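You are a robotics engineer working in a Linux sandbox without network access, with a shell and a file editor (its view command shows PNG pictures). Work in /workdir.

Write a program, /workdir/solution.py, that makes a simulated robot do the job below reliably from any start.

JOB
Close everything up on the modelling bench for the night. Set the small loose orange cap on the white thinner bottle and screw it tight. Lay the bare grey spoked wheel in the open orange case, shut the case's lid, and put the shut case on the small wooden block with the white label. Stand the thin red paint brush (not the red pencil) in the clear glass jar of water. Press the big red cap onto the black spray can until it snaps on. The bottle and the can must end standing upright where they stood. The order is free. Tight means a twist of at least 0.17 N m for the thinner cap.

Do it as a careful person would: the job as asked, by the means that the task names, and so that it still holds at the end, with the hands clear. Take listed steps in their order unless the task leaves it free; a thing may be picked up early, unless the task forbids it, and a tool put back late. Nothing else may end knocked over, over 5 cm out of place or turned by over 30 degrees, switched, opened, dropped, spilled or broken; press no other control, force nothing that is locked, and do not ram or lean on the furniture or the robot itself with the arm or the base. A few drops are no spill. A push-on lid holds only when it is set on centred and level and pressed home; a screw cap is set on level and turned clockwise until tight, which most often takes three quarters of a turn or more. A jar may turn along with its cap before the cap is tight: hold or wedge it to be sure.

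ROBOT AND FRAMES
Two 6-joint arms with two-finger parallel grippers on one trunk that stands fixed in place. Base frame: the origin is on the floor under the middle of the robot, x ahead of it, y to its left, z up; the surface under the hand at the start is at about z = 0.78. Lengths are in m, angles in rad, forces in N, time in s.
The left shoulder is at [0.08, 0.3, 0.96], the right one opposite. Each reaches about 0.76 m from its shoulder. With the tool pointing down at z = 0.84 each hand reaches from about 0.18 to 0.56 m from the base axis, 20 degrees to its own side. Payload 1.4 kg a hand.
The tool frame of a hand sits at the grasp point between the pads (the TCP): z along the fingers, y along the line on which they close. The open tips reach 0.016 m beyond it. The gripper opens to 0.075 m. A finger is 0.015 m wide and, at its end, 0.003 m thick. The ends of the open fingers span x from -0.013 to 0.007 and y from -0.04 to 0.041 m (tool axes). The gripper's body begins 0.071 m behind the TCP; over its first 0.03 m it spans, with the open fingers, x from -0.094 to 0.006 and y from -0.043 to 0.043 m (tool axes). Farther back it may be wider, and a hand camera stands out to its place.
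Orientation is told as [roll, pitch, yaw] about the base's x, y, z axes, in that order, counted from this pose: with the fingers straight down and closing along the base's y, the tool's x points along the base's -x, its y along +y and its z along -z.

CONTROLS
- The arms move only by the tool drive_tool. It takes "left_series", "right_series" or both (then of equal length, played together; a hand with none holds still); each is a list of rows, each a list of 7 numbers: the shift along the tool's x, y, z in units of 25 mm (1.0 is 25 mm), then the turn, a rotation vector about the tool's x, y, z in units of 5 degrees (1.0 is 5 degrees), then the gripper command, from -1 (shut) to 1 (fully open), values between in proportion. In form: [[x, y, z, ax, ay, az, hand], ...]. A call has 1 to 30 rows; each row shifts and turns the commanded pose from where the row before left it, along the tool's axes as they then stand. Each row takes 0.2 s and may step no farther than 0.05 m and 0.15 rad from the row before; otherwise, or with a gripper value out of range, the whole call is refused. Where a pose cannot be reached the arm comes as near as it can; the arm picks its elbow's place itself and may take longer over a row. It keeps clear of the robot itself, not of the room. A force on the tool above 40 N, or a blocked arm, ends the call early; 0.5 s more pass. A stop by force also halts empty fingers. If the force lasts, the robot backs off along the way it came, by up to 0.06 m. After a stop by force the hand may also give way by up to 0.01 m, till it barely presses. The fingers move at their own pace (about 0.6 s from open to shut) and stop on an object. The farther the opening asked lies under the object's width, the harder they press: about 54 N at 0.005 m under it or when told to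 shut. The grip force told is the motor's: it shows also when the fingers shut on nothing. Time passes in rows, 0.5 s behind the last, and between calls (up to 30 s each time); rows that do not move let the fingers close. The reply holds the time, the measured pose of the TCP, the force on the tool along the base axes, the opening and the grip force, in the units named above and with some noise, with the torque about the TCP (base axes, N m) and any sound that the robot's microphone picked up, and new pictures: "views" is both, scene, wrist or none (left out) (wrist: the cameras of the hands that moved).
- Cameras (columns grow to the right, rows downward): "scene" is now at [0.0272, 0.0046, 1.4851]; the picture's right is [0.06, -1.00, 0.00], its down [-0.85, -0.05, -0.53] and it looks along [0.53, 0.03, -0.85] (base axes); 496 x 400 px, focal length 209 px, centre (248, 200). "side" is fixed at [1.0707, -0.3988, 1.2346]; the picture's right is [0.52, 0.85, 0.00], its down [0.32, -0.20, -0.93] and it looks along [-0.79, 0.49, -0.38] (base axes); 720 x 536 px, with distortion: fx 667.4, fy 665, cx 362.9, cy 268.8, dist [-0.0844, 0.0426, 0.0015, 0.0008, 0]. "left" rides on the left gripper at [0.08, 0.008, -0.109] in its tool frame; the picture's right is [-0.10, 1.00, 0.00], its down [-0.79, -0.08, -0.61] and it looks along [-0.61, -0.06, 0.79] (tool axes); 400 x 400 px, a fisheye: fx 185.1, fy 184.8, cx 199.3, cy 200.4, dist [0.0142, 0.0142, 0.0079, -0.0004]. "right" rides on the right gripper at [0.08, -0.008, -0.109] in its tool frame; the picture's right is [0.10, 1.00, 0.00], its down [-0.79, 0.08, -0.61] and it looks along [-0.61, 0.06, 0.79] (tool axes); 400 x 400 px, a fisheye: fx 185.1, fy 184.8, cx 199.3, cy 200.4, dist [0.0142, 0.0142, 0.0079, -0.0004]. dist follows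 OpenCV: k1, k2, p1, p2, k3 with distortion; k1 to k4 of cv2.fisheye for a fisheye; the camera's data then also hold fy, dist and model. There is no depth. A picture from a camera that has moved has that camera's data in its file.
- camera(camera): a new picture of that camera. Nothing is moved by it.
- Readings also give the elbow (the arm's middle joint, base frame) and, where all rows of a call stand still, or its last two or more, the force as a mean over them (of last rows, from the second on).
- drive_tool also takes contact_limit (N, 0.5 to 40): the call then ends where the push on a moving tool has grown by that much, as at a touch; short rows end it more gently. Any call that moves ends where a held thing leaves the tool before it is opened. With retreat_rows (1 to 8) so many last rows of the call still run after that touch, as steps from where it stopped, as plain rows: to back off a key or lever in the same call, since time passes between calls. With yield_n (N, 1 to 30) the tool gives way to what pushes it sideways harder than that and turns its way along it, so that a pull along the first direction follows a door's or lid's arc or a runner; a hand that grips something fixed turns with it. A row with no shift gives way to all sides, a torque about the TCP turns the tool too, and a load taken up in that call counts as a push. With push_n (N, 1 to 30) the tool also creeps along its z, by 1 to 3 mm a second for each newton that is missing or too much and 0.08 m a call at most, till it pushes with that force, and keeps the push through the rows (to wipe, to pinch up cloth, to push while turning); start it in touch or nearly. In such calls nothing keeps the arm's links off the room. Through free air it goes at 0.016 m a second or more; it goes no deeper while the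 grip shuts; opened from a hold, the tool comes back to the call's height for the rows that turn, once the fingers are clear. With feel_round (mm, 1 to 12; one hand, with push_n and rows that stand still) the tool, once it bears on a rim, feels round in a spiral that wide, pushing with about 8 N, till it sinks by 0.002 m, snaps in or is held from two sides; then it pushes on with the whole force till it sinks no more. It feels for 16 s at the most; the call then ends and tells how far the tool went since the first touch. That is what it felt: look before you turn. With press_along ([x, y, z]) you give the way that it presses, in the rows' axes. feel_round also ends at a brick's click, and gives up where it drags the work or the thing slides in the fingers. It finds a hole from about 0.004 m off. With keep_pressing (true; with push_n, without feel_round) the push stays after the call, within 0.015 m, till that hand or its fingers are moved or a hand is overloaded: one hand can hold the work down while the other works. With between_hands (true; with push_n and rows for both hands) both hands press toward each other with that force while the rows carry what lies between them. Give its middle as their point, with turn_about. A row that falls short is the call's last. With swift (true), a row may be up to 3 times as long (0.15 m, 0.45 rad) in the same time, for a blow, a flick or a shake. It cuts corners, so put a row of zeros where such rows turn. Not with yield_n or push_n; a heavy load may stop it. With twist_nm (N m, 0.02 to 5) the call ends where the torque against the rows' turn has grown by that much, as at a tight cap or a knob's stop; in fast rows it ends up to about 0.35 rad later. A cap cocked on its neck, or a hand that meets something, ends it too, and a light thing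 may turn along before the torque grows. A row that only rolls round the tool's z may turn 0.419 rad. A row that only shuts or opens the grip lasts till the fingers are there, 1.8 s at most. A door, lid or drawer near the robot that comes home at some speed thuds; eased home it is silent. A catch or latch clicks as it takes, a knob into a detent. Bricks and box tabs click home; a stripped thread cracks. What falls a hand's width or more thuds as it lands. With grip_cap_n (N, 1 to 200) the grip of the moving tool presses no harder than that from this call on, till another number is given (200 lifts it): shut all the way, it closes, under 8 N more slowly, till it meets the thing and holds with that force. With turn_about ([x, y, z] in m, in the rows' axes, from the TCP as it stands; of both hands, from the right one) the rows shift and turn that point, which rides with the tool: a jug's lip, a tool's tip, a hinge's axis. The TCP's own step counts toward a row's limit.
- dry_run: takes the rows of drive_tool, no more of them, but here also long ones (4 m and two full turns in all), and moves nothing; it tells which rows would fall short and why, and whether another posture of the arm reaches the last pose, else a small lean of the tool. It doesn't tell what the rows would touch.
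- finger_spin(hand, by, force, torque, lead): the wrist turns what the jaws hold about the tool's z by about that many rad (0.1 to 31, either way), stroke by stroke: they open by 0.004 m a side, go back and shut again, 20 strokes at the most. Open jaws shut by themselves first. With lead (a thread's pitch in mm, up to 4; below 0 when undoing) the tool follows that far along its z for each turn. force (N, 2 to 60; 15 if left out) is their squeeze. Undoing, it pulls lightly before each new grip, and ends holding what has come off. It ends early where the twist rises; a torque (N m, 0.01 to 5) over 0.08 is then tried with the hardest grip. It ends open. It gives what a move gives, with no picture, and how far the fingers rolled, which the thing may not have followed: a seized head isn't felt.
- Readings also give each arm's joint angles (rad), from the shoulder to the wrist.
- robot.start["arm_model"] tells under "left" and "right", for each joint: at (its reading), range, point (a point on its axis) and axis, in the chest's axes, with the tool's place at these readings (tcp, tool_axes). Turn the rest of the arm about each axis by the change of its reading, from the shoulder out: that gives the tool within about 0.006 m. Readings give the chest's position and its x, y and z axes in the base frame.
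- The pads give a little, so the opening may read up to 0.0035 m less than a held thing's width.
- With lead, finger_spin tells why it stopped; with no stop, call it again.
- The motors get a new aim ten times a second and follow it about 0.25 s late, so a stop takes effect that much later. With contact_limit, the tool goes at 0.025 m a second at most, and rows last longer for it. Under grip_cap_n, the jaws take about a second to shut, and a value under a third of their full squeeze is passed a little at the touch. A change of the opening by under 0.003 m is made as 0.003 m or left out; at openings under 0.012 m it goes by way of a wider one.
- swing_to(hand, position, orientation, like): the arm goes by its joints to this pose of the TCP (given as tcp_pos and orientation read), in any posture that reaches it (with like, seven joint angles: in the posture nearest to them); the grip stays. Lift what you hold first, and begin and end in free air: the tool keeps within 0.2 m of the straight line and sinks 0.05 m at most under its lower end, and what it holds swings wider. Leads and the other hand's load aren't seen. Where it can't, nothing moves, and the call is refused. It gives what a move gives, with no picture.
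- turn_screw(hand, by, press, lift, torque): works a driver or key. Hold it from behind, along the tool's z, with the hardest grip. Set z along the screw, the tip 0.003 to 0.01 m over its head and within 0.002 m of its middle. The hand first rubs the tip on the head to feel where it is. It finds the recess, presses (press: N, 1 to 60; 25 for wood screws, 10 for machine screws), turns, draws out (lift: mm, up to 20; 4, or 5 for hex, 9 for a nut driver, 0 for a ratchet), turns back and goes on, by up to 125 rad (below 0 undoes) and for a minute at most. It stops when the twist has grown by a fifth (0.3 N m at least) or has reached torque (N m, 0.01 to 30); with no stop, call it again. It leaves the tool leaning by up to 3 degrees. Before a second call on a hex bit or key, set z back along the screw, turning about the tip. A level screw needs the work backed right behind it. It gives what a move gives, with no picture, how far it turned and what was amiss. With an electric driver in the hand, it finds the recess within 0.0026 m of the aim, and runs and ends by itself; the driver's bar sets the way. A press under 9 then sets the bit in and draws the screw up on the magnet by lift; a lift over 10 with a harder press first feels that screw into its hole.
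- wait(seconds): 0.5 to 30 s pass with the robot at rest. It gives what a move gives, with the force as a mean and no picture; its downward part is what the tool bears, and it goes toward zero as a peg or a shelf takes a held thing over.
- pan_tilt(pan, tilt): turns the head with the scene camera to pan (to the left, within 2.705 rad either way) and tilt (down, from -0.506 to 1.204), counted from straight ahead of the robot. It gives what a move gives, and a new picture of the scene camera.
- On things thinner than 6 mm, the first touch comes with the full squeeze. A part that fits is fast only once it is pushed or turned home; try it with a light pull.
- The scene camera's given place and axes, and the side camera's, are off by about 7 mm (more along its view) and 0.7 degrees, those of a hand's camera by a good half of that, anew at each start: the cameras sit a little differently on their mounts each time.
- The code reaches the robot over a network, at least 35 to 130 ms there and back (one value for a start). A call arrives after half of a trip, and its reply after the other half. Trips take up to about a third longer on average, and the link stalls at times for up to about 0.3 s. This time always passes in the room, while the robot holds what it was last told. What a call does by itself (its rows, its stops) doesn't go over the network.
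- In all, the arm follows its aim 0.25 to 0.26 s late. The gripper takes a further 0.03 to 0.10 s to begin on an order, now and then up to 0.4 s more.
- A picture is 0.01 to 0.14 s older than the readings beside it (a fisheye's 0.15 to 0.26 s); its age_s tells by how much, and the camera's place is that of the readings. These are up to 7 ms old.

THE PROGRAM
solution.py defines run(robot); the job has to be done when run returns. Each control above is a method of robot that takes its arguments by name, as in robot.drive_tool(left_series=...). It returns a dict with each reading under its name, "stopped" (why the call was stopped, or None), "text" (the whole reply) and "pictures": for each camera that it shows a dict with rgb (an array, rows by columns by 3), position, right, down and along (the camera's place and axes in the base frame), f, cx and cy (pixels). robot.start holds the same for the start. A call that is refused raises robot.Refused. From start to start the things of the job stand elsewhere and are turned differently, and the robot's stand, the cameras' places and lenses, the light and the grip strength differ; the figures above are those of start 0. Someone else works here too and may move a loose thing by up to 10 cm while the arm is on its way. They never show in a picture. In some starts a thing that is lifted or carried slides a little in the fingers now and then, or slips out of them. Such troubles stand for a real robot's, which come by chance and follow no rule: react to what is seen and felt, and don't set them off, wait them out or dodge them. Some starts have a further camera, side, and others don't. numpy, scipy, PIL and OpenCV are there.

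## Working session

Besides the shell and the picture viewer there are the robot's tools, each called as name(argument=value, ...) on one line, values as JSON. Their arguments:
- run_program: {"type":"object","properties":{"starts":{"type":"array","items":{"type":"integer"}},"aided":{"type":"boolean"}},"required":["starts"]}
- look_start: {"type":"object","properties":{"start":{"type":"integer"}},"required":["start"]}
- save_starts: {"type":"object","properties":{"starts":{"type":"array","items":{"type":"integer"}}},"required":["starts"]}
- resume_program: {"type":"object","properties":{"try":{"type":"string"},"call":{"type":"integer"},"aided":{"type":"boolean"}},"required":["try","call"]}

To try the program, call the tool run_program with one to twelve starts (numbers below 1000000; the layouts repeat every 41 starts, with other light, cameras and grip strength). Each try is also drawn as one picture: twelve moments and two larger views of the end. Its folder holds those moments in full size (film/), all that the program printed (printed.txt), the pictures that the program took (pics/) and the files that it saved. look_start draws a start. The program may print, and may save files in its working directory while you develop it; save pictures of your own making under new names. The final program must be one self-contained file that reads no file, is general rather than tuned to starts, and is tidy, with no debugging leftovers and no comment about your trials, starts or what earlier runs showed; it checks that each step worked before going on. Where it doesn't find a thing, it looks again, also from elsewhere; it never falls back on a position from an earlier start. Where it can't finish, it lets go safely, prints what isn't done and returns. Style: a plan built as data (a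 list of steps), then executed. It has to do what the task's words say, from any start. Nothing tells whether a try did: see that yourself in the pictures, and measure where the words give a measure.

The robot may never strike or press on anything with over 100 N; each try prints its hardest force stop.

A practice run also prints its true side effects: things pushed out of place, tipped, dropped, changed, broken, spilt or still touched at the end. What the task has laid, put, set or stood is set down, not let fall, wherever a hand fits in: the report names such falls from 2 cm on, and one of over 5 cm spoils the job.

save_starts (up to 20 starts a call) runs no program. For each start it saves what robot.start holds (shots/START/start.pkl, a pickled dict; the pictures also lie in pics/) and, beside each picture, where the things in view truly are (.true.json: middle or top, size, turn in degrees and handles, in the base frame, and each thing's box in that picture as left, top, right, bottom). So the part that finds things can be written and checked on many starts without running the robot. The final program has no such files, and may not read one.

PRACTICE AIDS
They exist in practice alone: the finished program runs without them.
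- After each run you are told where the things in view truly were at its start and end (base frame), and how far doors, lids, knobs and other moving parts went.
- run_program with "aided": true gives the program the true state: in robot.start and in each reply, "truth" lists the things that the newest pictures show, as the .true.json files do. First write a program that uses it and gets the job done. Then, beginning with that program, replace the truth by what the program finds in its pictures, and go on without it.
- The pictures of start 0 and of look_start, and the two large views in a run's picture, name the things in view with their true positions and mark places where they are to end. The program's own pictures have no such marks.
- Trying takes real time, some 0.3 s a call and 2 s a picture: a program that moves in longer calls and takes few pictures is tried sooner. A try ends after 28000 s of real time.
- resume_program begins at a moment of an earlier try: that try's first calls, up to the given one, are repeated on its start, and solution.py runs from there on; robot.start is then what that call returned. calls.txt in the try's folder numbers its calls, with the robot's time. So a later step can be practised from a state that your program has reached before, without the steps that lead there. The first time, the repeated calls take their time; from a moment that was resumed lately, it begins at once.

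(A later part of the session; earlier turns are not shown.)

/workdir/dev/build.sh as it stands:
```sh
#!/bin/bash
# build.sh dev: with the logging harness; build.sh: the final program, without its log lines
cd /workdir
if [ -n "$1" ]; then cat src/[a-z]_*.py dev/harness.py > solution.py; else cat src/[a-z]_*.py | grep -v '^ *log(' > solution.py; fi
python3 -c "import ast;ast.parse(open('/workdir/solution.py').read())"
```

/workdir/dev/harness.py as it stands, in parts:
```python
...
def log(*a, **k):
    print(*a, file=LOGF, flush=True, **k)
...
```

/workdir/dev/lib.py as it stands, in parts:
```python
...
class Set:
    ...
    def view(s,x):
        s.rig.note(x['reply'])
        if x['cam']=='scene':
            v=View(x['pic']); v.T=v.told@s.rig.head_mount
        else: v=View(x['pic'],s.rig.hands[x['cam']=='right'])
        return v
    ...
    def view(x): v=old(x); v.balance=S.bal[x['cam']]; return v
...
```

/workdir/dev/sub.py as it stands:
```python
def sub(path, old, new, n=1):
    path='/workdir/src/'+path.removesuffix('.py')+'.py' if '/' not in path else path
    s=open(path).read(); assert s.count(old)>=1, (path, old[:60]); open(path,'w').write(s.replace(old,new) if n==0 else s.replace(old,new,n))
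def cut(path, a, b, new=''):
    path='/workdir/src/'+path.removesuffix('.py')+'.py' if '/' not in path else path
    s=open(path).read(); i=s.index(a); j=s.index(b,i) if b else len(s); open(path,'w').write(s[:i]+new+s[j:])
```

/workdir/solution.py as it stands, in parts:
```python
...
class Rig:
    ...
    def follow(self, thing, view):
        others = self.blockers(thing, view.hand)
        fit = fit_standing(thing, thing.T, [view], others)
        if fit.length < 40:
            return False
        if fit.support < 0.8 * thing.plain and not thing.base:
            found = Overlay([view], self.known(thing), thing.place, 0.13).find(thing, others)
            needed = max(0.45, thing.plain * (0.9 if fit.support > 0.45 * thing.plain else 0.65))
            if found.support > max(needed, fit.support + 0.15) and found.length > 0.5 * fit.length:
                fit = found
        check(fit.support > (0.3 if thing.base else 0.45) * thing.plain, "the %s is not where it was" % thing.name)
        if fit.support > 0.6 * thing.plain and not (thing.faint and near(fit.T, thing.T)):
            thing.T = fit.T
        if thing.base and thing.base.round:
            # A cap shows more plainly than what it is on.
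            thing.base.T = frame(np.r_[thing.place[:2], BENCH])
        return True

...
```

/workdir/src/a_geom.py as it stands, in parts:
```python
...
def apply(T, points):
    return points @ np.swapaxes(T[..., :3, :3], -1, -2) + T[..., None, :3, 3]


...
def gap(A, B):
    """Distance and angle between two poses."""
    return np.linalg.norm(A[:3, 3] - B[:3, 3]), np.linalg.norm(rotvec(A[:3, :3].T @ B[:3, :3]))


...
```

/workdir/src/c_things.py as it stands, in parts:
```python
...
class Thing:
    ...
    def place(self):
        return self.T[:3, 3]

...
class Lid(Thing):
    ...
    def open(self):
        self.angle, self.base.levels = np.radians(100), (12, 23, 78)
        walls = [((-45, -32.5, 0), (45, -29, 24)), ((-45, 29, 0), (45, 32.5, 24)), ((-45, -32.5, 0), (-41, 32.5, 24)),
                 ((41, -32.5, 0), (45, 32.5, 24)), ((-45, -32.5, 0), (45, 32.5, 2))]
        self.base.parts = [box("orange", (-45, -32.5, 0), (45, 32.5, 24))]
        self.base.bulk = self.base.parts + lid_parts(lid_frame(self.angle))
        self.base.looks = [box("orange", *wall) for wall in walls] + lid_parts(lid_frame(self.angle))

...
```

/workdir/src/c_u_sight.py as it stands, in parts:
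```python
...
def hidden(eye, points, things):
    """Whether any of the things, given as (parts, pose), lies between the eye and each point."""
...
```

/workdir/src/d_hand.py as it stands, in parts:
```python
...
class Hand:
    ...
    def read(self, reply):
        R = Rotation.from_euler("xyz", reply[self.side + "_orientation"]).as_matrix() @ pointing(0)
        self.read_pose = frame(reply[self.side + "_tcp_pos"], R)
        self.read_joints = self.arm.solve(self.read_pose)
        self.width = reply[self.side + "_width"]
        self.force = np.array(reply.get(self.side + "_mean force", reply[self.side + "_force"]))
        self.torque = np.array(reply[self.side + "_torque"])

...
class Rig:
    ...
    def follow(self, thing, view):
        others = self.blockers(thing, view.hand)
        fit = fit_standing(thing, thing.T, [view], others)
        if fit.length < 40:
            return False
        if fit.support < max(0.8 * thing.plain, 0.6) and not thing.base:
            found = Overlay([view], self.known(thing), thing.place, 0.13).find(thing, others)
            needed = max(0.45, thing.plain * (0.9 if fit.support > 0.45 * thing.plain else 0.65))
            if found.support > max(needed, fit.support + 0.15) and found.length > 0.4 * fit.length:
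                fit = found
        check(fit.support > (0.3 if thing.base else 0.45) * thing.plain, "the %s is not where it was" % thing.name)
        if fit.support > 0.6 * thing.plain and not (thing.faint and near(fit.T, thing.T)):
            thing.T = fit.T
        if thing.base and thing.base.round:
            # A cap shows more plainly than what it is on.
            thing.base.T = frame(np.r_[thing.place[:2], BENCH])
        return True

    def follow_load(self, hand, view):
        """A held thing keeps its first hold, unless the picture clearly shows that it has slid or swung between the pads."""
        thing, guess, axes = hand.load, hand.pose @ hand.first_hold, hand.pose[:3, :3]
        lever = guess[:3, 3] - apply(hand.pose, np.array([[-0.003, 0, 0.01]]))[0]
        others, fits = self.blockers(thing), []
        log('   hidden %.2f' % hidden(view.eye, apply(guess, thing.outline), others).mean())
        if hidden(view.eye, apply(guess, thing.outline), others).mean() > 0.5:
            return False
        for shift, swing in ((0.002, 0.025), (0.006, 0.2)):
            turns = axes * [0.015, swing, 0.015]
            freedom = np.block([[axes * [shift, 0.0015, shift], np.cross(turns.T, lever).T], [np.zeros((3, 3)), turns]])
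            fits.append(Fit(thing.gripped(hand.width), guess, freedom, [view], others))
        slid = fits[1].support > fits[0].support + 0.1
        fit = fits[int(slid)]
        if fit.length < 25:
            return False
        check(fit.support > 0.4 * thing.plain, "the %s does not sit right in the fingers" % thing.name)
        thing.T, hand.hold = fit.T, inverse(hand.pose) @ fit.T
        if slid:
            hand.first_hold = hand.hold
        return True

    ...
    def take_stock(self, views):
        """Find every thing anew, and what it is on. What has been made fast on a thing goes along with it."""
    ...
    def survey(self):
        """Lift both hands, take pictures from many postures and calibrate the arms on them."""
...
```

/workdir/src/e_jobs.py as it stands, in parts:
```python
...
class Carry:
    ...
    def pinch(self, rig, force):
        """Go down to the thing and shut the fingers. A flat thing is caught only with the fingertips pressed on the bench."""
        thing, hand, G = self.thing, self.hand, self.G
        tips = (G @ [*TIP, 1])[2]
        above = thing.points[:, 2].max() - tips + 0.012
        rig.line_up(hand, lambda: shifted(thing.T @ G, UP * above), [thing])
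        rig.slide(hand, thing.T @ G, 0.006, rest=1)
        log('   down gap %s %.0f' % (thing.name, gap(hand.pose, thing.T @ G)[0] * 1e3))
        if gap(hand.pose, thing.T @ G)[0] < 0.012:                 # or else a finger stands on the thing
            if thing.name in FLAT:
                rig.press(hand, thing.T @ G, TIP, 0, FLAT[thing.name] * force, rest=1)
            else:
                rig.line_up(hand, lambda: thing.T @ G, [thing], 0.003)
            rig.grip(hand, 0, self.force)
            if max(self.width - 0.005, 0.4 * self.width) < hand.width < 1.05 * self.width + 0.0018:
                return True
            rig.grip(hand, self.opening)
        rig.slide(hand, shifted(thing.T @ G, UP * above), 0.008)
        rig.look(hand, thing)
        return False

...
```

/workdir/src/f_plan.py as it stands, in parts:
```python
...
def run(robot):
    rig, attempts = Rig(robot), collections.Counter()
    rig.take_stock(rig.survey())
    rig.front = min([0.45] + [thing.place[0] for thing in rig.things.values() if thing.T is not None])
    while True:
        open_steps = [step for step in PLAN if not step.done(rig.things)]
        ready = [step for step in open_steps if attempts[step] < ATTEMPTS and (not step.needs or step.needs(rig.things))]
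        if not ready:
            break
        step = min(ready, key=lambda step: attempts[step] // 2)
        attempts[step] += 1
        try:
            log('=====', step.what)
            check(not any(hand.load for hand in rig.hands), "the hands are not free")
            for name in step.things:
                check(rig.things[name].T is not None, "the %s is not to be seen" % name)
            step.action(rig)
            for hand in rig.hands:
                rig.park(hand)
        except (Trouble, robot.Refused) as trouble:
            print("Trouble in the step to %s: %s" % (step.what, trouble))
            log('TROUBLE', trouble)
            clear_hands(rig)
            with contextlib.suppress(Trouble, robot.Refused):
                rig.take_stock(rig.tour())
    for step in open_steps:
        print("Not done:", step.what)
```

```bash
cd /workdir && python3 - <<'E'
exec(open('/workdir/dev/sub.py').read())
sub('d_hand','if fit.support < max(0.8 * thing.plain, 0.6) and not thing.base:','if fit.support < 0.8 * thing.plain and not thing.base:')
sub('e_jobs','''        log('   down gap %s %.0f' % (thing.name, gap(hand.pose, thing.T @ G)[0] * 1e3))
''','')
sub('d_hand','''        log('   hidden %.2f' % hidden(view.eye, apply(guess, thing.outline), others).mean())
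''','')
sub('f_plan','''    rig.take_stock(rig.survey())
    rig.front = min([0.45] + [thing.place[0] for thing in rig.things.values() if thing.T is not None])
''','''    try:
        rig.take_stock(rig.survey())
    except (Trouble, robot.Refused) as trouble:
        print("Nothing is done, as the bench cannot be looked over:", trouble)
        return
    rig.front = min([0.45] + [thing.place[0] for thing in rig.things.values() if thing.T is not None])
''')
E
dev/build.sh dev
```

```text
(no output)
```

run_program(starts=[103,104,105,106,107,108,109,110,112,114,116,117], aided=true)

```text
start 103: the program ran to its end; ended at 475 s after 245 calls; force stops 0; side effects: none; picture: runs/033_start103/film.png
truly, at the start (base frame, m): thinner bottle middle [0.486, -0.163, 0.838], turned -120.0 degrees; grey spoked wheel middle [0.39, -0.211, 0.787], turned 11.0 degrees; parts case top [0.305, 0.08, 0.782], turned 150.0 degrees; parts case lid middle [0.284, 0.044, 0.839], turned to 100.0 degrees (shut 0.0, open 115.0); orange parts case middle [0.305, 0.08, 0.792], turned 150.0 degrees; wooden display base middle [0.504, -0.036, 0.789], turned 163.0 degrees; red paint brush middle [0.288, 0.315, 0.783], turned -157.0 degrees; rinsing jar middle [0.617, 0.114, 0.822], turned 157.0 degrees; spray can middle [0.439, 0.149, 0.869], turned 48.0 degrees; lid middle [0.5, 0.26, 0.806], turned -90.0 degrees; thinner cap middle [0.46, -0.22, 0.787], turned -90.0 degrees; timer dial middle [0.575, -0.335, 0.828], turned to 0.0 degrees (shut 0.0, open 355.0); kitchen timer middle [0.575, -0.335, 0.797], turned -90.0 degrees; black computer mouse middle [0.63, -0.219, 0.801], turned -87.0 degrees; steel parts dish middle [0.595, -0.455, 0.801], turned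 -90.0 degrees; right mouse button middle [0.656, -0.235, 0.81], turned to -0.0 degrees (shut 0.0, open 2.0)
truly, at the end (base frame, m): thinner bottle middle [0.492, -0.167, 0.838], turned -124.0 degrees; grey spoked wheel middle [0.515, -0.041, 0.805], turned -117.0 degrees; parts case top [0.516, -0.04, 0.798], turned -18.0 degrees; parts case lid middle [0.516, -0.041, 0.822], turned to -0.0 degrees (shut 0.0, open 115.0); orange parts case middle [0.516, -0.04, 0.808], turned -18.0 degrees; wooden display base middle [0.504, -0.036, 0.789], turned 163.0 degrees; red paint brush middle [0.633, 0.101, 0.856], turned 140.0 degrees; rinsing jar middle [0.617, 0.114, 0.822], turned 157.0 degrees; spray can middle [0.439, 0.149, 0.869], turned 48.0 degrees; instruction sheet middle [0.36, -0.62, 0.78], its own corners [[0.267, -0.775, 0.78], [0.474, -0.76, 0.78], [0.453, -0.465, 0.78], [0.246, -0.48, 0.781]], 100% lying open; wooden stirrer middle [0.557, 0.605, 0.781], turned -88.0 degrees; tweezer leg middle [0.537, -0.659, 0.784], turned to -0.0 degrees (shut 0.0, open 6.0); steel tweezers middle [0.543, -0.667, 0.784], turned -90.0 degrees; yellow paint brush middle [0.592, 0.591, 0.782], turned -96.0 degrees; pencil middle [0.6, -0.575, 0.784], turned -2.0 degrees; blue paint brush middle [0.631, 0.615, 0.783], turned -85.0 degrees
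truly, parts that move: parts case lid turns from 0 (shut) to 115 (open) degrees: 100 at the start, -0 to 100 on the way, -0 at the end; timer dial turns from 0 (shut) to 355 (open) degrees: 0 at the start, 0 to 0 on the way, 0 at the end; right mouse button turns from 0 (shut) to 2 (open) degrees: -0 at the start, -0 to -0 on the way, -0 at the end; left mouse button turns from 0 (shut) to 2 (open) degrees: -0 at the start, -0 to -0 on the way, -0 at the end; tweezer leg turns from 0 (shut) to 6 (open) degrees: -0 at the start, -0 to -0 on the way, -0 at the end; scroll wheel turns from 0 (shut) to 360 (open) degrees: 0 at the start, 0 to 0 on the way, 0 at the end; lamp head turns from -25 (shut) to 45 (open) degrees: 0 at the start, 0 to 0 on the way, 0 at the end

start 104: the program ran to its end; ended at 634 s after 328 calls; force stops 0; side effects: none; picture: runs/033_start104/film.png
truly, at the start (base frame, m): thinner bottle middle [0.382, -0.255, 0.838], turned 83.0 degrees; grey spoked wheel middle [0.288, -0.145, 0.787], turned -129.0 degrees; parts case top [0.381, -0.035, 0.782], turned 145.0 degrees; parts case lid middle [0.358, -0.069, 0.839], turned to 100.0 degrees (shut 0.0, open 115.0); orange parts case middle [0.381, -0.035, 0.792], turned 145.0 degrees; wooden display base middle [0.514, 0.01, 0.789], turned -168.0 degrees; red paint brush middle [0.313, 0.175, 0.783], turned 13.0 degrees; rinsing jar middle [0.649, 0.132, 0.822], turned 162.0 degrees; spray can middle [0.463, 0.141, 0.869], turned -179.0 degrees; lid middle [0.5, 0.26, 0.806], turned -90.0 degrees; thinner cap middle [0.46, -0.22, 0.787], turned -90.0 degrees; timer dial middle [0.575, -0.335, 0.828], turned to 0.0 degrees (shut 0.0, open 355.0); kitchen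 timer middle [0.575, -0.335, 0.797], turned -90.0 degrees; narrow sprue middle [0.698, 0.257, 0.787], turned -90.0 degrees; steel parts dish middle [0.595, -0.455, 0.801], turned -90.0 degrees; black computer mouse middle [0.63, -0.219, 0.801], turned -87.0 degrees
truly, at the end (base frame, m): thinner bottle middle [0.383, -0.255, 0.838], turned 83.0 degrees; grey spoked wheel middle [0.515, 0.01, 0.805], turned 13.0 degrees; parts case top [0.516, 0.01, 0.798], turned -168.0 degrees; parts case lid middle [0.516, 0.011, 0.822], turned to -0.0 degrees (shut 0.0, open 115.0); orange parts case middle [0.516, 0.01, 0.808], turned -168.0 degrees; wooden display base middle [0.514, 0.01, 0.789], turned -168.0 degrees; red paint brush middle [0.666, 0.12, 0.856], turned 149.0 degrees; rinsing jar middle [0.649, 0.132, 0.822], turned 162.0 degrees; spray can middle [0.465, 0.141, 0.869], turned -178.0 degrees; instruction sheet middle [0.36, -0.62, 0.78], its own corners [[0.267, -0.775, 0.78], [0.474, -0.76, 0.78], [0.453, -0.465, 0.78], [0.246, -0.48, 0.781]], 100% lying open; thinner cap middle [0.383, -0.255, 0.892], turned 30.0 degrees; tweezer leg middle [0.537, -0.659, 0.784], turned to -0.0 degrees (shut 0.0, open 6.0); steel tweezers middle [0.543, -0.667, 0.784], turned -90.0 degrees; wooden stirrer middle [0.557, 0.605, 0.781], turned -88.0 degrees; pencil middle [0.6, -0.575, 0.784], turned -2.0 degrees; yellow paint brush middle [0.592, 0.591, 0.782], turned -96.0 degrees
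truly, parts that move: parts case lid turns from 0 (shut) to 115 (open) degrees: 100 at the start, -0 to 100 on the way, -0 at the end; timer dial turns from 0 (shut) to 355 (open) degrees: 0 at the start, 0 to 0 on the way, 0 at the end; right mouse button turns from 0 (shut) to 2 (open) degrees: -0 at the start, -0 to -0 on the way, -0 at the end; left mouse button turns from 0 (shut) to 2 (open) degrees: -0 at the start, -0 to -0 on the way, -0 at the end; tweezer leg turns from 0 (shut) to 6 (open) degrees: -0 at the start, -0 to -0 on the way, -0 at the end; scroll wheel turns from 0 (shut) to 360 (open) degrees: 0 at the start, 0 to 0 on the way, 0 at the end; lamp head turns from -25 (shut) to 45 (open) degrees: 0 at the start, 0 to 0 on the way, 0 at the end
Trouble in the step to stand the brush in the jar: the left hand does not get to the brush

start 105: the program ran to its end; ended at 665 s after 338 calls; force stops 0; side effects: none; picture: runs/033_start105/film.png
truly, at the start (base frame, m): thinner bottle middle [0.413, -0.163, 0.838], turned -35.0 degrees; grey spoked wheel middle [0.238, -0.034, 0.787], turned -28.0 degrees; parts case top [0.33, -0.066, 0.782], turned 100.0 degrees; parts case lid middle [0.289, -0.073, 0.839], turned to 100.0 degrees (shut 0.0, open 115.0); orange parts case middle [0.33, -0.066, 0.792], turned 100.0 degrees; wooden display base middle [0.464, 0.025, 0.79], turned 33.0 degrees; red paint brush middle [0.33, 0.426, 0.783], turned 90.0 degrees; rinsing jar middle [0.604, 0.062, 0.822], turned 178.0 degrees; spray can middle [0.388, 0.174, 0.869], turned -168.0 degrees; lid middle [0.45, 0.26, 0.806], turned -90.0 degrees; thinner cap middle [0.41, -0.22, 0.787], turned -90.0 degrees; timer dial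 middle [0.525, -0.335, 0.828], turned to 0.0 degrees (shut 0.0, open 355.0); kitchen timer middle [0.525, -0.335, 0.797], turned -90.0 degrees; black computer mouse middle [0.58, -0.219, 0.801], turned -87.0 degrees; right mouse button middle [0.606, -0.235, 0.81], turned to -0.0 degrees (shut 0.0, open 2.0); steel parts dish middle [0.545, -0.455, 0.801], turned -90.0 degrees
truly, at the end (base frame, m): thinner bottle middle [0.41, -0.157, 0.838], turned -36.0 degrees; grey spoked wheel middle [0.469, 0.026, 0.808], turned 53.0 degrees; parts case top [0.465, 0.021, 0.8], turned -153.0 degrees; parts case lid middle [0.464, 0.023, 0.824], turned to -0.0 degrees (shut 0.0, open 115.0); orange parts case middle [0.465, 0.021, 0.81], turned -153.0 degrees; wooden display base middle [0.464, 0.025, 0.79], turned 33.0 degrees; red paint brush middle [0.625, 0.063, 0.856], turned -179.0 degrees; rinsing jar middle [0.604, 0.062, 0.822], turned 178.0 degrees; spray can middle [0.388, 0.174, 0.869], turned -168.0 degrees; instruction sheet middle [0.31, -0.62, 0.78], its own corners [[0.217, -0.775, 0.78], [0.424, -0.76, 0.78], [0.403, -0.465, 0.78], [0.196, -0.48, 0.781]], 100% lying open; wooden stirrer middle [0.507, 0.605, 0.781], turned -88.0 degrees; tweezer leg middle [0.487, -0.659, 0.784], turned to -0.0 degrees (shut 0.0, open 6.0); steel tweezers middle [0.493, -0.667, 0.784], turned -90.0 degrees; yellow paint brush middle [0.542, 0.591, 0.782], turned -96.0 degrees; pencil middle [0.55, -0.575, 0.784], turned -2.0 degrees; steel parts dish middle [0.545, -0.455, 0.801], turned -90.0 degrees
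truly, parts that move: parts case lid turns from 0 (shut) to 115 (open) degrees: 100 at the start, -0.1 to 101.5 on the way, -0 at the end; timer dial turns from 0 (shut) to 355 (open) degrees: 0 at the start, 0 to 0 on the way, 0 at the end; right mouse button turns from 0 (shut) to 2 (open) degrees: -0 at the start, -0 to -0 on the way, -0 at the end; left mouse button turns from 0 (shut) to 2 (open) degrees: -0 at the start, -0 to -0 on the way, -0 at the end; scroll wheel turns from 0 (shut) to 360 (open) degrees: 0 at the start, 0 to 0 on the way, 0 at the end; tweezer leg turns from 0 (shut) to 6 (open) degrees: -0 at the start, -0 to -0 on the way, -0 at the end; lamp head turns from -25 (shut) to 45 (open) degrees: 0 at the start, 0 to 0 on the way, 0 at the end
Trouble in the step to put the case on the block: stopped in row 9 (left hand): the held thing left the tool; the commanded pose is now the measured one

start 106: the program ran to its end; ended at 447 s after 240 calls; force stops 0; side effects: none; picture: runs/033_start106/film.png
truly, at the start (base frame, m): thinner bottle middle [0.346, -0.139, 0.838], turned -177.0 degrees; grey spoked wheel middle [0.376, -0.218, 0.787], turned -136.0 degrees; parts case top [0.348, -0.05, 0.782], turned 148.0 degrees; parts case lid middle [0.326, -0.085, 0.839], turned to 100.0 degrees (shut 0.0, open 115.0); orange parts case middle [0.348, -0.05, 0.792], turned 148.0 degrees; wooden display base middle [0.513, -0.005, 0.79], turned 133.0 degrees; red paint brush middle [0.282, 0.428, 0.783], turned 142.0 degrees; rinsing jar middle [0.607, 0.169, 0.822], turned -179.0 degrees; spray can middle [0.443, 0.146, 0.869], turned 177.0 degrees; lid middle [0.5, 0.26, 0.806], turned -90.0 degrees; thinner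 cap middle [0.46, -0.22, 0.787], turned -90.0 degrees; timer dial middle [0.575, -0.335, 0.828], turned to 0.0 degrees (shut 0.0, open 355.0); kitchen timer middle [0.575, -0.335, 0.797], turned -90.0 degrees; black computer mouse middle [0.63, -0.219, 0.801], turned -87.0 degrees; steel parts dish middle [0.595, -0.455, 0.801], turned -90.0 degrees; right mouse button middle [0.656, -0.235, 0.81], turned to -0.0 degrees (shut 0.0, open 2.0)
truly, at the end (base frame, m): thinner bottle middle [0.345, -0.14, 0.838], turned -178.0 degrees; grey spoked wheel middle [0.517, -0.002, 0.808], turned 7.0 degrees; parts case top [0.517, -0.003, 0.801], turned -157.0 degrees; parts case lid middle [0.516, -0.002, 0.824], turned to -0.0 degrees (shut 0.0, open 115.0); orange parts case middle [0.517, -0.003, 0.811], turned -157.0 degrees; wooden display base middle [0.513, -0.005, 0.79], turned 133.0 degrees; red paint brush middle [0.623, 0.156, 0.856], turned 149.0 degrees; rinsing jar middle [0.607, 0.169, 0.822], turned -179.0 degrees; spray can middle [0.443, 0.147, 0.869], turned 178.0 degrees; instruction sheet middle [0.36, -0.62, 0.78], its own corners [[0.267, -0.775, 0.78], [0.474, -0.76, 0.78], [0.453, -0.465, 0.78], [0.246, -0.48, 0.781]], 100% lying open; tweezer leg middle [0.537, -0.659, 0.784], turned to -0.0 degrees (shut 0.0, open 6.0); wooden stirrer middle [0.557, 0.605, 0.781], turned -88.0 degrees; steel tweezers middle [0.543, -0.667, 0.784], turned -90.0 degrees; yellow paint brush middle [0.592, 0.591, 0.782], turned -96.0 degrees; pencil middle [0.6, -0.575, 0.784], turned -2.0 degrees; steel parts dish middle [0.595, -0.455, 0.801], turned -90.0 degrees
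truly, parts that move: parts case lid turns from 0 (shut) to 115 (open) degrees: 100 at the start, -0 to 100 on the way, -0 at the end; timer dial turns from 0 (shut) to 355 (open) degrees: 0 at the start, 0 to 0 on the way, 0 at the end; right mouse button turns from 0 (shut) to 2 (open) degrees: -0 at the start, -0 to -0 on the way, -0 at the end; left mouse button turns from 0 (shut) to 2 (open) degrees: -0 at the start, -0 to -0 on the way, -0 at the end; tweezer leg turns from 0 (shut) to 6 (open) degrees: -0 at the start, -0 to -0 on the way, -0 at the end; scroll wheel turns from 0 (shut) to 360 (open) degrees: 0 at the start, 0 to 0 on the way, 0 at the end; lamp head turns from -25 (shut) to 45 (open) degrees: 0 at the start, 0 to 0 on the way, 0 at the end

start 107: the program ran to its end; ended at 425 s after 221 calls; force stops 0; side effects: none; picture: runs/033_start107/film.png
truly, at the start (base frame, m): thinner bottle middle [0.341, -0.209, 0.838], turned 33.0 degrees; grey spoked wheel middle [0.343, -0.321, 0.787], turned -46.0 degrees; parts case top [0.364, -0.094, 0.782], turned 20.0 degrees; parts case lid middle [0.35, -0.055, 0.839], turned to 100.0 degrees (shut 0.0, open 115.0); orange parts case middle [0.364, -0.094, 0.792], turned 20.0 degrees; wooden display base middle [0.531, -0.056, 0.791], turned 24.0 degrees; red paint brush middle [0.301, 0.249, 0.783], turned 100.0 degrees; rinsing jar middle [0.624, 0.098, 0.822], turned -162.0 degrees; spray can middle [0.447, 0.084, 0.869], turned 90.0 degrees; thinner cap middle [0.46, -0.27, 0.787], turned -90.0 degrees; lid middle [0.5, 0.21, 0.806], turned -90.0 degrees; timer dial middle [0.575, -0.385, 0.828], turned to 0.0 degrees (shut 0.0, open 355.0); kitchen timer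 middle [0.575, -0.385, 0.797], turned -90.0 degrees; black computer mouse middle [0.63, -0.269, 0.801], turned -87.0 degrees; right mouse button middle [0.656, -0.285, 0.81], turned to -0.0 degrees (shut 0.0, open 2.0); left mouse button middle [0.653, -0.25, 0.81], turned to -0.0 degrees (shut 0.0, open 2.0)
truly, at the end (base frame, m): thinner bottle middle [0.346, -0.208, 0.838], turned 33.0 degrees; grey spoked wheel middle [0.535, -0.054, 0.807], turned -87.0 degrees; parts case top [0.536, -0.054, 0.8], turned 25.0 degrees; parts case lid middle [0.536, -0.055, 0.823], turned to -0.0 degrees (shut 0.0, open 115.0); orange parts case middle [0.536, -0.054, 0.81], turned 25.0 degrees; wooden display base middle [0.531, -0.056, 0.791], turned 24.0 degrees; red paint brush middle [0.641, 0.086, 0.856], turned 148.0 degrees; rinsing jar middle [0.624, 0.098, 0.822], turned -162.0 degrees; spray can middle [0.447, 0.084, 0.869], turned 90.0 degrees; instruction sheet middle [0.36, -0.67, 0.78], its own corners [[0.267, -0.825, 0.78], [0.474, -0.81, 0.78], [0.453, -0.515, 0.78], [0.246, -0.53, 0.781]], 100% lying open; wooden stirrer middle [0.557, 0.555, 0.781], turned -88.0 degrees; tweezer leg middle [0.537, -0.709, 0.784], turned to -0.0 degrees (shut 0.0, open 6.0); thinner cap middle [0.346, -0.208, 0.892], turned 20.0 degrees; steel parts dish middle [0.595, -0.505, 0.801], turned -90.0 degrees; yellow paint brush middle [0.592, 0.541, 0.782], turned -96.0 degrees; timer dial middle [0.575, -0.385, 0.828], turned to 0.0 degrees (shut 0.0, open 355.0)
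truly, parts that move: parts case lid turns from 0 (shut) to 115 (open) degrees: 100 at the start, -0 to 100 on the way, -0 at the end; timer dial turns from 0 (shut) to 355 (open) degrees: 0 at the start, 0 to 0 on the way, 0 at the end; right mouse button turns from 0 (shut) to 2 (open) degrees: -0 at the start, -0 to -0 on the way, -0 at the end; left mouse button turns from 0 (shut) to 2 (open) degrees: -0 at the start, -0 to -0 on the way, -0 at the end; tweezer leg turns from 0 (shut) to 6 (open) degrees: -0 at the start, -0 to -0 on the way, -0 at the end; scroll wheel turns from 0 (shut) to 360 (open) degrees: 0 at the start, 0 to 0 on the way, 0 at the end; lamp head turns from -25 (shut) to 45 (open) degrees: 0 at the start, 0 to 0 on the way, 0 at the end

start 108: the program ran to its end; ended at 442 s after 220 calls; force stops 0; side effects: none; picture: runs/033_start108/film.png
truly, at the start (base frame, m): thinner bottle middle [0.389, -0.268, 0.838], turned 174.0 degrees; grey spoked wheel middle [0.288, -0.173, 0.787], turned 158.0 degrees; parts case top [0.344, -0.042, 0.782], turned 174.0 degrees; parts case lid middle [0.34, -0.083, 0.839], turned to 100.0 degrees (shut 0.0, open 115.0); orange parts case middle [0.344, -0.042, 0.792], turned 174.0 degrees; wooden display base middle [0.52, -0.018, 0.789], turned -4.0 degrees; red paint brush middle [0.301, 0.229, 0.783], turned -97.0 degrees; rinsing jar middle [0.61, 0.15, 0.822], turned -90.0 degrees; spray can middle [0.379, 0.211, 0.869], turned 66.0 degrees; lid middle [0.5, 0.21, 0.806], turned -90.0 degrees; thinner cap middle [0.46, -0.27, 0.787], turned -90.0 degrees; narrow sprue middle [0.698, 0.207, 0.787], turned -90.0 degrees; wooden stirrer middle [0.557, 0.555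, 0.781], turned -88.0 degrees; yellow paint brush middle [0.592, 0.541, 0.782], turned -96.0 degrees; timer dial middle [0.575, -0.385, 0.828], turned to 0.0 degrees (shut 0.0, open 355.0); kitchen timer middle [0.575, -0.385, 0.797], turned -90.0 degrees
truly, at the end (base frame, m): thinner bottle middle [0.39, -0.271, 0.838], turned 174.0 degrees; grey spoked wheel middle [0.523, -0.022, 0.806], turned 25.0 degrees; parts case top [0.524, -0.022, 0.799], turned -92.0 degrees; parts case lid middle [0.522, -0.021, 0.822], turned to -0.0 degrees (shut 0.0, open 115.0); orange parts case middle [0.524, -0.022, 0.809], turned -92.0 degrees; wooden display base middle [0.52, -0.018, 0.789], turned -4.0 degrees; red paint brush middle [0.628, 0.14, 0.856], turned 159.0 degrees; rinsing jar middle [0.61, 0.15, 0.822], turned -90.0 degrees; spray can middle [0.379, 0.212, 0.869], turned 66.0 degrees; instruction sheet middle [0.36, -0.67, 0.78], its own corners [[0.267, -0.825, 0.78], [0.474, -0.81, 0.78], [0.453, -0.515, 0.78], [0.246, -0.53, 0.781]], 100% lying open; thinner cap middle [0.39, -0.271, 0.892], turned -30.0 degrees; wooden stirrer middle [0.557, 0.555, 0.781], turned -88.0 degrees; tweezer leg middle [0.537, -0.709, 0.784], turned to -0.0 degrees (shut 0.0, open 6.0); lid middle [0.379, 0.212, 0.953], turned -31.0 degrees; yellow paint brush middle [0.592, 0.541, 0.782], turned -96.0 degrees; pencil middle [0.6, -0.625, 0.784], turned -2.0 degrees
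truly, parts that move: parts case lid turns from 0 (shut) to 115 (open) degrees: 100 at the start, -0 to 100 on the way, -0 at the end; timer dial turns from 0 (shut) to 355 (open) degrees: 0 at the start, 0 to 0 on the way, 0 at the end; lamp head turns from -25 (shut) to 45 (open) degrees: 0 at the start, 0 to 0 on the way, 0 at the end; left mouse button turns from 0 (shut) to 2 (open) degrees: -0 at the start, -0 to -0 on the way, -0 at the end; right mouse button turns from 0 (shut) to 2 (open) degrees: -0 at the start, -0 to -0 on the way, -0 at the end; tweezer leg turns from 0 (shut) to 6 (open) degrees: -0 at the start, -0 to -0 on the way, -0 at the end; nipper handle turns from 0 (shut) to 18 (open) degrees: -0 at the start, -0 to -0 on the way, -0 at the end

start 109: the program ran to its end; ended at 502 s after 269 calls; force stops 0; side effects: none; picture: runs/033_start109/film.png
truly, at the start (base frame, m): thinner bottle middle [0.528, -0.183, 0.838], turned 131.0 degrees; grey spoked wheel middle [0.355, -0.187, 0.787], turned 142.0 degrees; parts case top [0.322, 0.021, 0.782], turned 10.0 degrees; parts case lid middle [0.315, 0.062, 0.839], turned to 100.0 degrees (shut 0.0, open 115.0); orange parts case middle [0.322, 0.021, 0.792], turned 10.0 degrees; wooden display base middle [0.515, 0.039, 0.789], turned -94.0 degrees; red paint brush middle [0.364, 0.274, 0.783], turned 135.0 degrees; rinsing jar middle [0.66, 0.15, 0.822], turned -90.0 degrees; spray can middle [0.458, 0.154, 0.869], turned -179.0 degrees; thinner cap middle [0.51, -0.27, 0.787], turned -90.0 degrees; lid middle [0.55, 0.21, 0.806], turned -90.0 degrees; timer dial middle [0.625, -0.385, 0.828], turned to 0.0 degrees (shut 0.0, open 355.0); kitchen timer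 middle [0.625, -0.385, 0.797], turned -90.0 degrees; black computer mouse middle [0.68, -0.269, 0.801], turned -87.0 degrees; left mouse button middle [0.703, -0.25, 0.81], turned to -0.0 degrees (shut 0.0, open 2.0); steel parts dish middle [0.645, -0.505, 0.801], turned -90.0 degrees
truly, at the end (base frame, m): thinner bottle middle [0.532, -0.183, 0.838], turned 130.0 degrees; grey spoked wheel middle [0.516, 0.041, 0.806], turned -151.0 degrees; parts case top [0.516, 0.04, 0.799], turned -4.0 degrees; parts case lid middle [0.516, 0.039, 0.822], turned to -0.0 degrees (shut 0.0, open 115.0); orange parts case middle [0.516, 0.04, 0.809], turned -4.0 degrees; wooden display base middle [0.515, 0.039, 0.789], turned -94.0 degrees; red paint brush middle [0.67, 0.132, 0.857], turned 127.0 degrees; rinsing jar middle [0.66, 0.15, 0.822], turned -90.0 degrees; spray can middle [0.457, 0.155, 0.869], turned -178.0 degrees; instruction sheet middle [0.41, -0.67, 0.78], its own corners [[0.317, -0.825, 0.78], [0.524, -0.81, 0.78], [0.503, -0.515, 0.78], [0.296, -0.53, 0.781]], 100% lying open; wooden stirrer middle [0.607, 0.555, 0.781], turned -88.0 degrees; tweezer leg middle [0.587, -0.709, 0.784], turned to -0.0 degrees (shut 0.0, open 6.0)
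truly, parts that move: parts case lid turns from 0 (shut) to 115 (open) degrees: 100 at the start, -0 to 100.1 on the way, -0 at the end; timer dial turns from 0 (shut) to 355 (open) degrees: 0 at the start, 0 to 0 on the way, 0 at the end; left mouse button turns from 0 (shut) to 2 (open) degrees: -0 at the start, -0 to -0 on the way, -0 at the end; right mouse button turns from 0 (shut) to 2 (open) degrees: -0 at the start, -0 to -0 on the way, -0 at the end; tweezer leg turns from 0 (shut) to 6 (open) degrees: -0 at the start, -0 to -0 on the way, -0 at the end; nipper handle turns from 0 (shut) to 18 (open) degrees: -0 at the start, -0 to -0 on the way, -0 at the end; lamp head turns from -25 (shut) to 45 (open) degrees: 0 at the start, 0 to 0 on the way, 0 at the end

start 110: the program ran to its end; ended at 446 s after 240 calls; force stops 0; side effects: none; picture: runs/033_start110/film.png
truly, at the start (base frame, m): thinner bottle middle [0.495, -0.188, 0.838], turned -156.0 degrees; grey spoked wheel middle [0.326, -0.303, 0.787], turned -14.0 degrees; parts case top [0.393, -0.063, 0.782], turned -65.0 degrees; parts case lid middle [0.43, -0.046, 0.839], turned to 100.0 degrees (shut 0.0, open 115.0); orange parts case middle [0.393, -0.063, 0.792], turned -65.0 degrees; wooden display base middle [0.563, -0.074, 0.79], turned 106.0 degrees; red paint brush middle [0.427, 0.295, 0.783], turned 104.0 degrees; rinsing jar middle [0.598, 0.101, 0.819], turned 62.0 degrees; spray can middle [0.419, 0.054, 0.869], turned -161.0 degrees; thinner cap middle [0.51, -0.27, 0.787], turned -90.0 degrees; lid middle [0.55, 0.21, 0.806], turned -90.0 degrees; timer dial middle [0.625, -0.385, 0.828], turned to 0.0 degrees (shut 0.0, open 355.0); kitchen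 timer middle [0.625, -0.385, 0.797], turned -90.0 degrees; black computer mouse middle [0.68, -0.269, 0.801], turned -87.0 degrees; right mouse button middle [0.706, -0.285, 0.81], turned to -0.0 degrees (shut 0.0, open 2.0); left mouse button middle [0.703, -0.25, 0.81], turned to -0.0 degrees (shut 0.0, open 2.0)
truly, at the end (base frame, m): thinner bottle middle [0.496, -0.192, 0.838], turned -157.0 degrees; grey spoked wheel middle [0.565, -0.075, 0.808], turned -119.0 degrees; parts case top [0.566, -0.075, 0.801], turned -165.0 degrees; parts case lid middle [0.565, -0.074, 0.824], turned to -0.0 degrees (shut 0.0, open 115.0); orange parts case middle [0.566, -0.075, 0.811], turned -165.0 degrees; wooden display base middle [0.563, -0.074, 0.79], turned 106.0 degrees; red paint brush middle [0.617, 0.093, 0.853], turned 161.0 degrees; rinsing jar middle [0.598, 0.101, 0.819], turned 62.0 degrees; spray can middle [0.419, 0.055, 0.869], turned -161.0 degrees; instruction sheet middle [0.41, -0.67, 0.78], its own corners [[0.317, -0.825, 0.78], [0.524, -0.81, 0.78], [0.503, -0.515, 0.78], [0.296, -0.53, 0.781]], 100% lying open; tweezer leg middle [0.587, -0.709, 0.784], turned to -0.0 degrees (shut 0.0, open 6.0); wooden stirrer middle [0.607, 0.555, 0.781], turned -88.0 degrees
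truly, parts that move: parts case lid turns from 0 (shut) to 115 (open) degrees: 100 at the start, -0 to 100 on the way, -0 at the end; timer dial turns from 0 (shut) to 355 (open) degrees: 0 at the start, 0 to 0 on the way, 0 at the end; right mouse button turns from 0 (shut) to 2 (open) degrees: -0 at the start, -0 to -0 on the way, -0 at the end; left mouse button turns from 0 (shut) to 2 (open) degrees: -0 at the start, -0 to -0 on the way, -0 at the end; tweezer leg turns from 0 (shut) to 6 (open) degrees: -0 at the start, -0 to -0 on the way, -0 at the end; scroll wheel turns from 0 (shut) to 360 (open) degrees: 0 at the start, 0 to 0 on the way, 0 at the end; lamp head turns from -25 (shut) to 45 (open) degrees: 0 at the start, 0 to 0 on the way, 0 at the end

start 112: the program ran to its end; ended at 442 s after 237 calls; force stops 0; side effects: none; picture: runs/033_start112/film.png
truly, at the start (base frame, m): thinner bottle middle [0.433, -0.108, 0.838], turned 1.0 degrees; grey spoked wheel middle [0.285, -0.205, 0.787], turned 52.0 degrees; parts case top [0.294, -0.034, 0.782], turned -110.0 degrees; parts case lid middle [0.333, -0.048, 0.839], turned to 100.0 degrees (shut 0.0, open 115.0); orange parts case middle [0.294, -0.034, 0.792], turned -110.0 degrees; wooden display base middle [0.507, 0.026, 0.789], turned 94.0 degrees; red paint brush middle [0.334, 0.311, 0.783], turned 172.0 degrees; rinsing jar middle [0.645, 0.19, 0.822], turned -93.0 degrees; spray can middle [0.448, 0.175, 0.869], turned -32.0 degrees; lid middle [0.5, 0.31, 0.806], turned -90.0 degrees; thinner cap middle [0.46, -0.17, 0.787], turned -90.0 degrees; timer dial middle [0.575, -0.285, 0.828], turned to 0.0 degrees (shut 0.0, open 355.0); kitchen timer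 middle [0.575, -0.285, 0.797], turned -90.0 degrees; steel parts dish middle [0.595, -0.405, 0.801], turned -90.0 degrees; black computer mouse middle [0.63, -0.169, 0.801], turned -87.0 degrees; right mouse button middle [0.656, -0.185, 0.81], turned to -0.0 degrees (shut 0.0, open 2.0)
truly, at the end (base frame, m): thinner bottle middle [0.432, -0.105, 0.838], turned 1.0 degrees; grey spoked wheel middle [0.509, 0.027, 0.806], turned 71.0 degrees; parts case top [0.511, 0.026, 0.799], turned -176.0 degrees; parts case lid middle [0.51, 0.027, 0.822], turned to -0.0 degrees (shut 0.0, open 115.0); orange parts case middle [0.51, 0.026, 0.809], turned -176.0 degrees; wooden display base middle [0.507, 0.026, 0.789], turned 94.0 degrees; red paint brush middle [0.665, 0.185, 0.856], turned 165.0 degrees; rinsing jar middle [0.645, 0.19, 0.822], turned -93.0 degrees; spray can middle [0.448, 0.175, 0.869], turned -32.0 degrees; instruction sheet middle [0.36, -0.57, 0.78], its own corners [[0.267, -0.725, 0.78], [0.474, -0.71, 0.78], [0.453, -0.415, 0.78], [0.246, -0.43, 0.781]], 100% lying open; tweezer leg middle [0.537, -0.609, 0.784], turned to -0.0 degrees (shut 0.0, open 6.0); steel tweezers middle [0.543, -0.617, 0.784], turned -90.0 degrees; wooden stirrer middle [0.557, 0.655, 0.781], turned -88.0 degrees; pencil middle [0.6, -0.525, 0.784], turned -2.0 degrees; yellow paint brush middle [0.592, 0.641, 0.782], turned -96.0 degrees
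truly, parts that move: parts case lid turns from 0 (shut) to 115 (open) degrees: 100 at the start, -0 to 100 on the way, -0 at the end; timer dial turns from 0 (shut) to 355 (open) degrees: 0 at the start, 0 to 0 on the way, 0 at the end; right mouse button turns from 0 (shut) to 2 (open) degrees: -0 at the start, -0 to -0 on the way, -0 at the end; tweezer leg turns from 0 (shut) to 6 (open) degrees: -0 at the start, -0 to -0 on the way, -0 at the end; left mouse button turns from 0 (shut) to 2 (open) degrees: -0 at the start, -0 to -0 on the way, -0 at the end; scroll wheel turns from 0 (shut) to 360 (open) degrees: 0 at the start, 0 to 0 on the way, 0 at the end; lamp head turns from -25 (shut) to 45 (open) degrees: 0 at the start, 0 to 0 on the way, 0 at the end

start 114: the program ran to its end; ended at 443 s after 229 calls; force stops 0; side effects: none; picture: runs/033_start114/film.png
truly, at the start (base frame, m): thinner bottle middle [0.396, -0.242, 0.838], turned -167.0 degrees; grey spoked wheel middle [0.295, -0.14, 0.787], turned 23.0 degrees; parts case top [0.321, -0.034, 0.782], turned 12.0 degrees; parts case lid middle [0.313, 0.006, 0.839], turned to 100.0 degrees (shut 0.0, open 115.0); orange parts case middle [0.321, -0.034, 0.792], turned 12.0 degrees; wooden display base middle [0.502, 0.032, 0.789], turned -7.0 degrees; red paint brush middle [0.275, 0.177, 0.783], turned -87.0 degrees; rinsing jar middle [0.637, 0.152, 0.822], turned 50.0 degrees; spray can middle [0.396, 0.179, 0.869], turned -6.0 degrees; lid middle [0.5, 0.26, 0.806], turned -90.0 degrees; thinner cap middle [0.46, -0.22, 0.787], turned -90.0 degrees; timer dial middle [0.575, -0.335, 0.828], turned to 0.0 degrees (shut 0.0, open 355.0); kitchen timer middle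 [0.575, -0.335, 0.797], turned -90.0 degrees; narrow sprue middle [0.698, 0.257, 0.787], turned -90.0 degrees; steel parts dish middle [0.595, -0.455, 0.801], turned -90.0 degrees; instruction sheet middle [0.36, -0.62, 0.78], its own corners [[0.267, -0.775, 0.78], [0.474, -0.76, 0.78], [0.453, -0.465, 0.78], [0.246, -0.48, 0.781]], 100% lying open
truly, at the end (base frame, m): thinner bottle middle [0.396, -0.245, 0.838], turned -169.0 degrees; grey spoked wheel middle [0.499, 0.035, 0.806], turned 128.0 degrees; parts case top [0.498, 0.034, 0.799], turned 85.0 degrees; parts case lid middle [0.5, 0.034, 0.822], turned to -0.0 degrees (shut 0.0, open 115.0); orange parts case middle [0.498, 0.034, 0.809], turned 85.0 degrees; wooden display base middle [0.502, 0.032, 0.789], turned -6.0 degrees; red paint brush middle [0.654, 0.141, 0.856], turned 148.0 degrees; rinsing jar middle [0.637, 0.152, 0.822], turned 50.0 degrees; spray can middle [0.396, 0.179, 0.869], turned -6.0 degrees; instruction sheet middle [0.36, -0.62, 0.78], its own corners [[0.267, -0.775, 0.78], [0.474, -0.76, 0.78], [0.453, -0.465, 0.78], [0.246, -0.48, 0.781]], 100% lying open; thinner cap middle [0.396, -0.245, 0.892], turned 28.0 degrees; tweezer leg middle [0.537, -0.659, 0.784], turned to -0.0 degrees (shut 0.0, open 6.0); steel tweezers middle [0.543, -0.667, 0.784], turned -90.0 degrees; wooden stirrer middle [0.557, 0.605, 0.781], turned -88.0 degrees; yellow paint brush middle [0.592, 0.591, 0.782], turned -96.0 degrees; pencil middle [0.6, -0.575, 0.784], turned -2.0 degrees
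truly, parts that move: parts case lid turns from 0 (shut) to 115 (open) degrees: 100 at the start, -0 to 100 on the way, -0 at the end; timer dial turns from 0 (shut) to 355 (open) degrees: 0 at the start, 0 to 0 on the way, 0 at the end; lamp head turns from -25 (shut) to 45 (open) degrees: 0 at the start, 0 to 0 on the way, 0 at the end; right mouse button turns from 0 (shut) to 2 (open) degrees: -0 at the start, -0 to -0 on the way, -0 at the end; left mouse button turns from 0 (shut) to 2 (open) degrees: -0 at the start, -0 to -0 on the way, -0 at the end; tweezer leg turns from 0 (shut) to 6 (open) degrees: -0 at the start, -0 to -0 on the way, -0 at the end; scroll wheel turns from 0 (shut) to 360 (open) degrees: 0 at the start, 0 to 0 on the way, 0 at the end

start 116: the program ran to its end; ended at 491 s after 275 calls; force stops 0; side effects: none; picture: runs/033_start116/film.png
truly, at the start (base frame, m): thinner bottle middle [0.41, -0.124, 0.838], turned -68.0 degrees; grey spoked wheel middle [0.304, -0.107, 0.787], turned -44.0 degrees; parts case top [0.404, -0.031, 0.782], turned 102.0 degrees; parts case lid middle [0.364, -0.04, 0.839], turned to 100.0 degrees (shut 0.0, open 115.0); orange parts case middle [0.404, -0.031, 0.792], turned 102.0 degrees; wooden display base middle [0.531, -0.025, 0.789], turned 180.0 degrees; red paint brush middle [0.399, 0.273, 0.783], turned 129.0 degrees; rinsing jar middle [0.635, 0.141, 0.822], turned -160.0 degrees; spray can middle [0.474, 0.138, 0.869], turned 147.0 degrees; lid middle [0.5, 0.26, 0.806], turned -90.0 degrees; thinner cap middle [0.46, -0.22, 0.787], turned -90.0 degrees; timer dial middle [0.575, -0.335, 0.828], turned to 0.0 degrees (shut 0.0, open 355.0); kitchen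 timer middle [0.575, -0.335, 0.797], turned -90.0 degrees; black computer mouse middle [0.63, -0.219, 0.801], turned -87.0 degrees; steel parts dish middle [0.595, -0.455, 0.801], turned -90.0 degrees; right mouse button middle [0.656, -0.235, 0.81], turned to -0.0 degrees (shut 0.0, open 2.0)
truly, at the end (base frame, m): thinner bottle middle [0.41, -0.124, 0.838], turned -69.0 degrees; grey spoked wheel middle [0.535, -0.026, 0.805], turned -154.0 degrees; parts case top [0.534, -0.026, 0.798], turned -180.0 degrees; parts case lid middle [0.534, -0.024, 0.822], turned to -0.0 degrees (shut 0.0, open 115.0); orange parts case middle [0.534, -0.026, 0.808], turned -180.0 degrees; wooden display base middle [0.531, -0.025, 0.789], turned 180.0 degrees; red paint brush middle [0.646, 0.123, 0.856], turned 130.0 degrees; rinsing jar middle [0.635, 0.141, 0.822], turned -160.0 degrees; spray can middle [0.473, 0.138, 0.869], turned 148.0 degrees; instruction sheet middle [0.36, -0.62, 0.78], its own corners [[0.267, -0.775, 0.78], [0.474, -0.76, 0.78], [0.453, -0.465, 0.78], [0.246, -0.48, 0.781]], 100% lying open; tweezer leg middle [0.537, -0.659, 0.784], turned to -0.0 degrees (shut 0.0, open 6.0); wooden stirrer middle [0.557, 0.605, 0.781], turned -88.0 degrees; steel tweezers middle [0.543, -0.667, 0.784], turned -90.0 degrees; yellow paint brush middle [0.592, 0.591, 0.782], turned -96.0 degrees; pencil middle [0.6, -0.575, 0.784], turned -2.0 degrees; steel parts dish middle [0.595, -0.455, 0.801], turned -90.0 degrees
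truly, parts that move: parts case lid turns from 0 (shut) to 115 (open) degrees: 100 at the start, -0 to 100 on the way, -0 at the end; timer dial turns from 0 (shut) to 355 (open) degrees: 0 at the start, 0 to 0 on the way, 0 at the end; right mouse button turns from 0 (shut) to 2 (open) degrees: -0 at the start, -0 to -0 on the way, -0 at the end; left mouse button turns from 0 (shut) to 2 (open) degrees: -0 at the start, -0 to -0 on the way, -0 at the end; tweezer leg turns from 0 (shut) to 6 (open) degrees: -0 at the start, -0 to -0 on the way, -0 at the end; scroll wheel turns from 0 (shut) to 360 (open) degrees: 0 at the start, 0 to 0 on the way, 0 at the end; lamp head turns from -25 (shut) to 45 (open) degrees: 0 at the start, 0 to 0 on the way, 0 at the end

start 117: the program ran to its end; ended at 432 s after 227 calls; force stops 0; side effects: none; picture: runs/033_start117/film.png
truly, at the start (base frame, m): thinner bottle middle [0.378, -0.257, 0.838], turned 50.0 degrees; grey spoked wheel middle [0.326, -0.169, 0.787], turned -99.0 degrees; parts case top [0.279, -0.029, 0.782], turned 74.0 degrees; parts case lid middle [0.239, -0.017, 0.839], turned to 100.0 degrees (shut 0.0, open 115.0); orange parts case middle [0.279, -0.029, 0.792], turned 74.0 degrees; wooden display base middle [0.528, 0.035, 0.79], turned 161.0 degrees; red paint brush middle [0.321, 0.348, 0.783], turned 76.0 degrees; rinsing jar middle [0.661, 0.151, 0.822], turned 87.0 degrees; spray can middle [0.475, 0.17, 0.869], turned -90.0 degrees; lid middle [0.5, 0.26, 0.806], turned -90.0 degrees; thinner cap middle [0.46, -0.22, 0.787], turned -90.0 degrees; timer dial middle [0.575, -0.335, 0.828], turned to 0.0 degrees (shut 0.0, open 355.0); kitchen timer middle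 [0.575, -0.335, 0.797], turned -90.0 degrees; narrow sprue middle [0.698, 0.257, 0.787], turned -90.0 degrees; steel parts dish middle [0.595, -0.455, 0.801], turned -90.0 degrees; instruction sheet middle [0.36, -0.62, 0.78], its own corners [[0.267, -0.775, 0.78], [0.474, -0.76, 0.78], [0.453, -0.465, 0.78], [0.246, -0.48, 0.781]], 100% lying open
truly, at the end (base frame, m): thinner bottle middle [0.382, -0.257, 0.838], turned 47.0 degrees; grey spoked wheel middle [0.533, 0.035, 0.808], turned 172.0 degrees; parts case top [0.531, 0.037, 0.801], turned 71.0 degrees; parts case lid middle [0.532, 0.036, 0.824], turned to -0.0 degrees (shut 0.0, open 115.0); orange parts case middle [0.531, 0.036, 0.811], turned 71.0 degrees; wooden display base middle [0.528, 0.035, 0.79], turned 161.0 degrees; red paint brush middle [0.674, 0.135, 0.856], turned 132.0 degrees; rinsing jar middle [0.661, 0.151, 0.822], turned 87.0 degrees; spray can middle [0.475, 0.17, 0.869], turned -90.0 degrees; instruction sheet middle [0.36, -0.62, 0.78], its own corners [[0.267, -0.775, 0.78], [0.474, -0.76, 0.78], [0.453, -0.465, 0.78], [0.246, -0.48, 0.781]], 100% lying open; thinner cap middle [0.382, -0.257, 0.892], turned 27.0 degrees; tweezer leg middle [0.537, -0.659, 0.784], turned to -0.0 degrees (shut 0.0, open 6.0); wooden stirrer middle [0.557, 0.605, 0.781], turned -88.0 degrees; pencil middle [0.6, -0.575, 0.784], turned -2.0 degrees; yellow paint brush middle [0.592, 0.591, 0.782], turned -96.0 degrees; steel parts dish middle [0.595, -0.455, 0.801], turned -90.0 degrees
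truly, parts that move: parts case lid turns from 0 (shut) to 115 (open) degrees: 100 at the start, -0 to 100 on the way, -0 at the end; timer dial turns from 0 (shut) to 355 (open) degrees: 0 at the start, 0 to 0 on the way, 0 at the end; left mouse button turns from 0 (shut) to 2 (open) degrees: -0 at the start, -0 to -0 on the way, -0 at the end; right mouse button turns from 0 (shut) to 2 (open) degrees: -0 at the start, -0 to -0 on the way, -0 at the end; tweezer leg turns from 0 (shut) to 6 (open) degrees: -0 at the start, -0 to -0 on the way, -0 at the end; scroll wheel turns from 0 (shut) to 360 (open) degrees: 0 at the start, 0 to 0 on the way, 0 at the end; lamp head turns from -25 (shut) to 45 (open) degrees: 0 at the start, 0 to 0 on the way, 0 at the end
```

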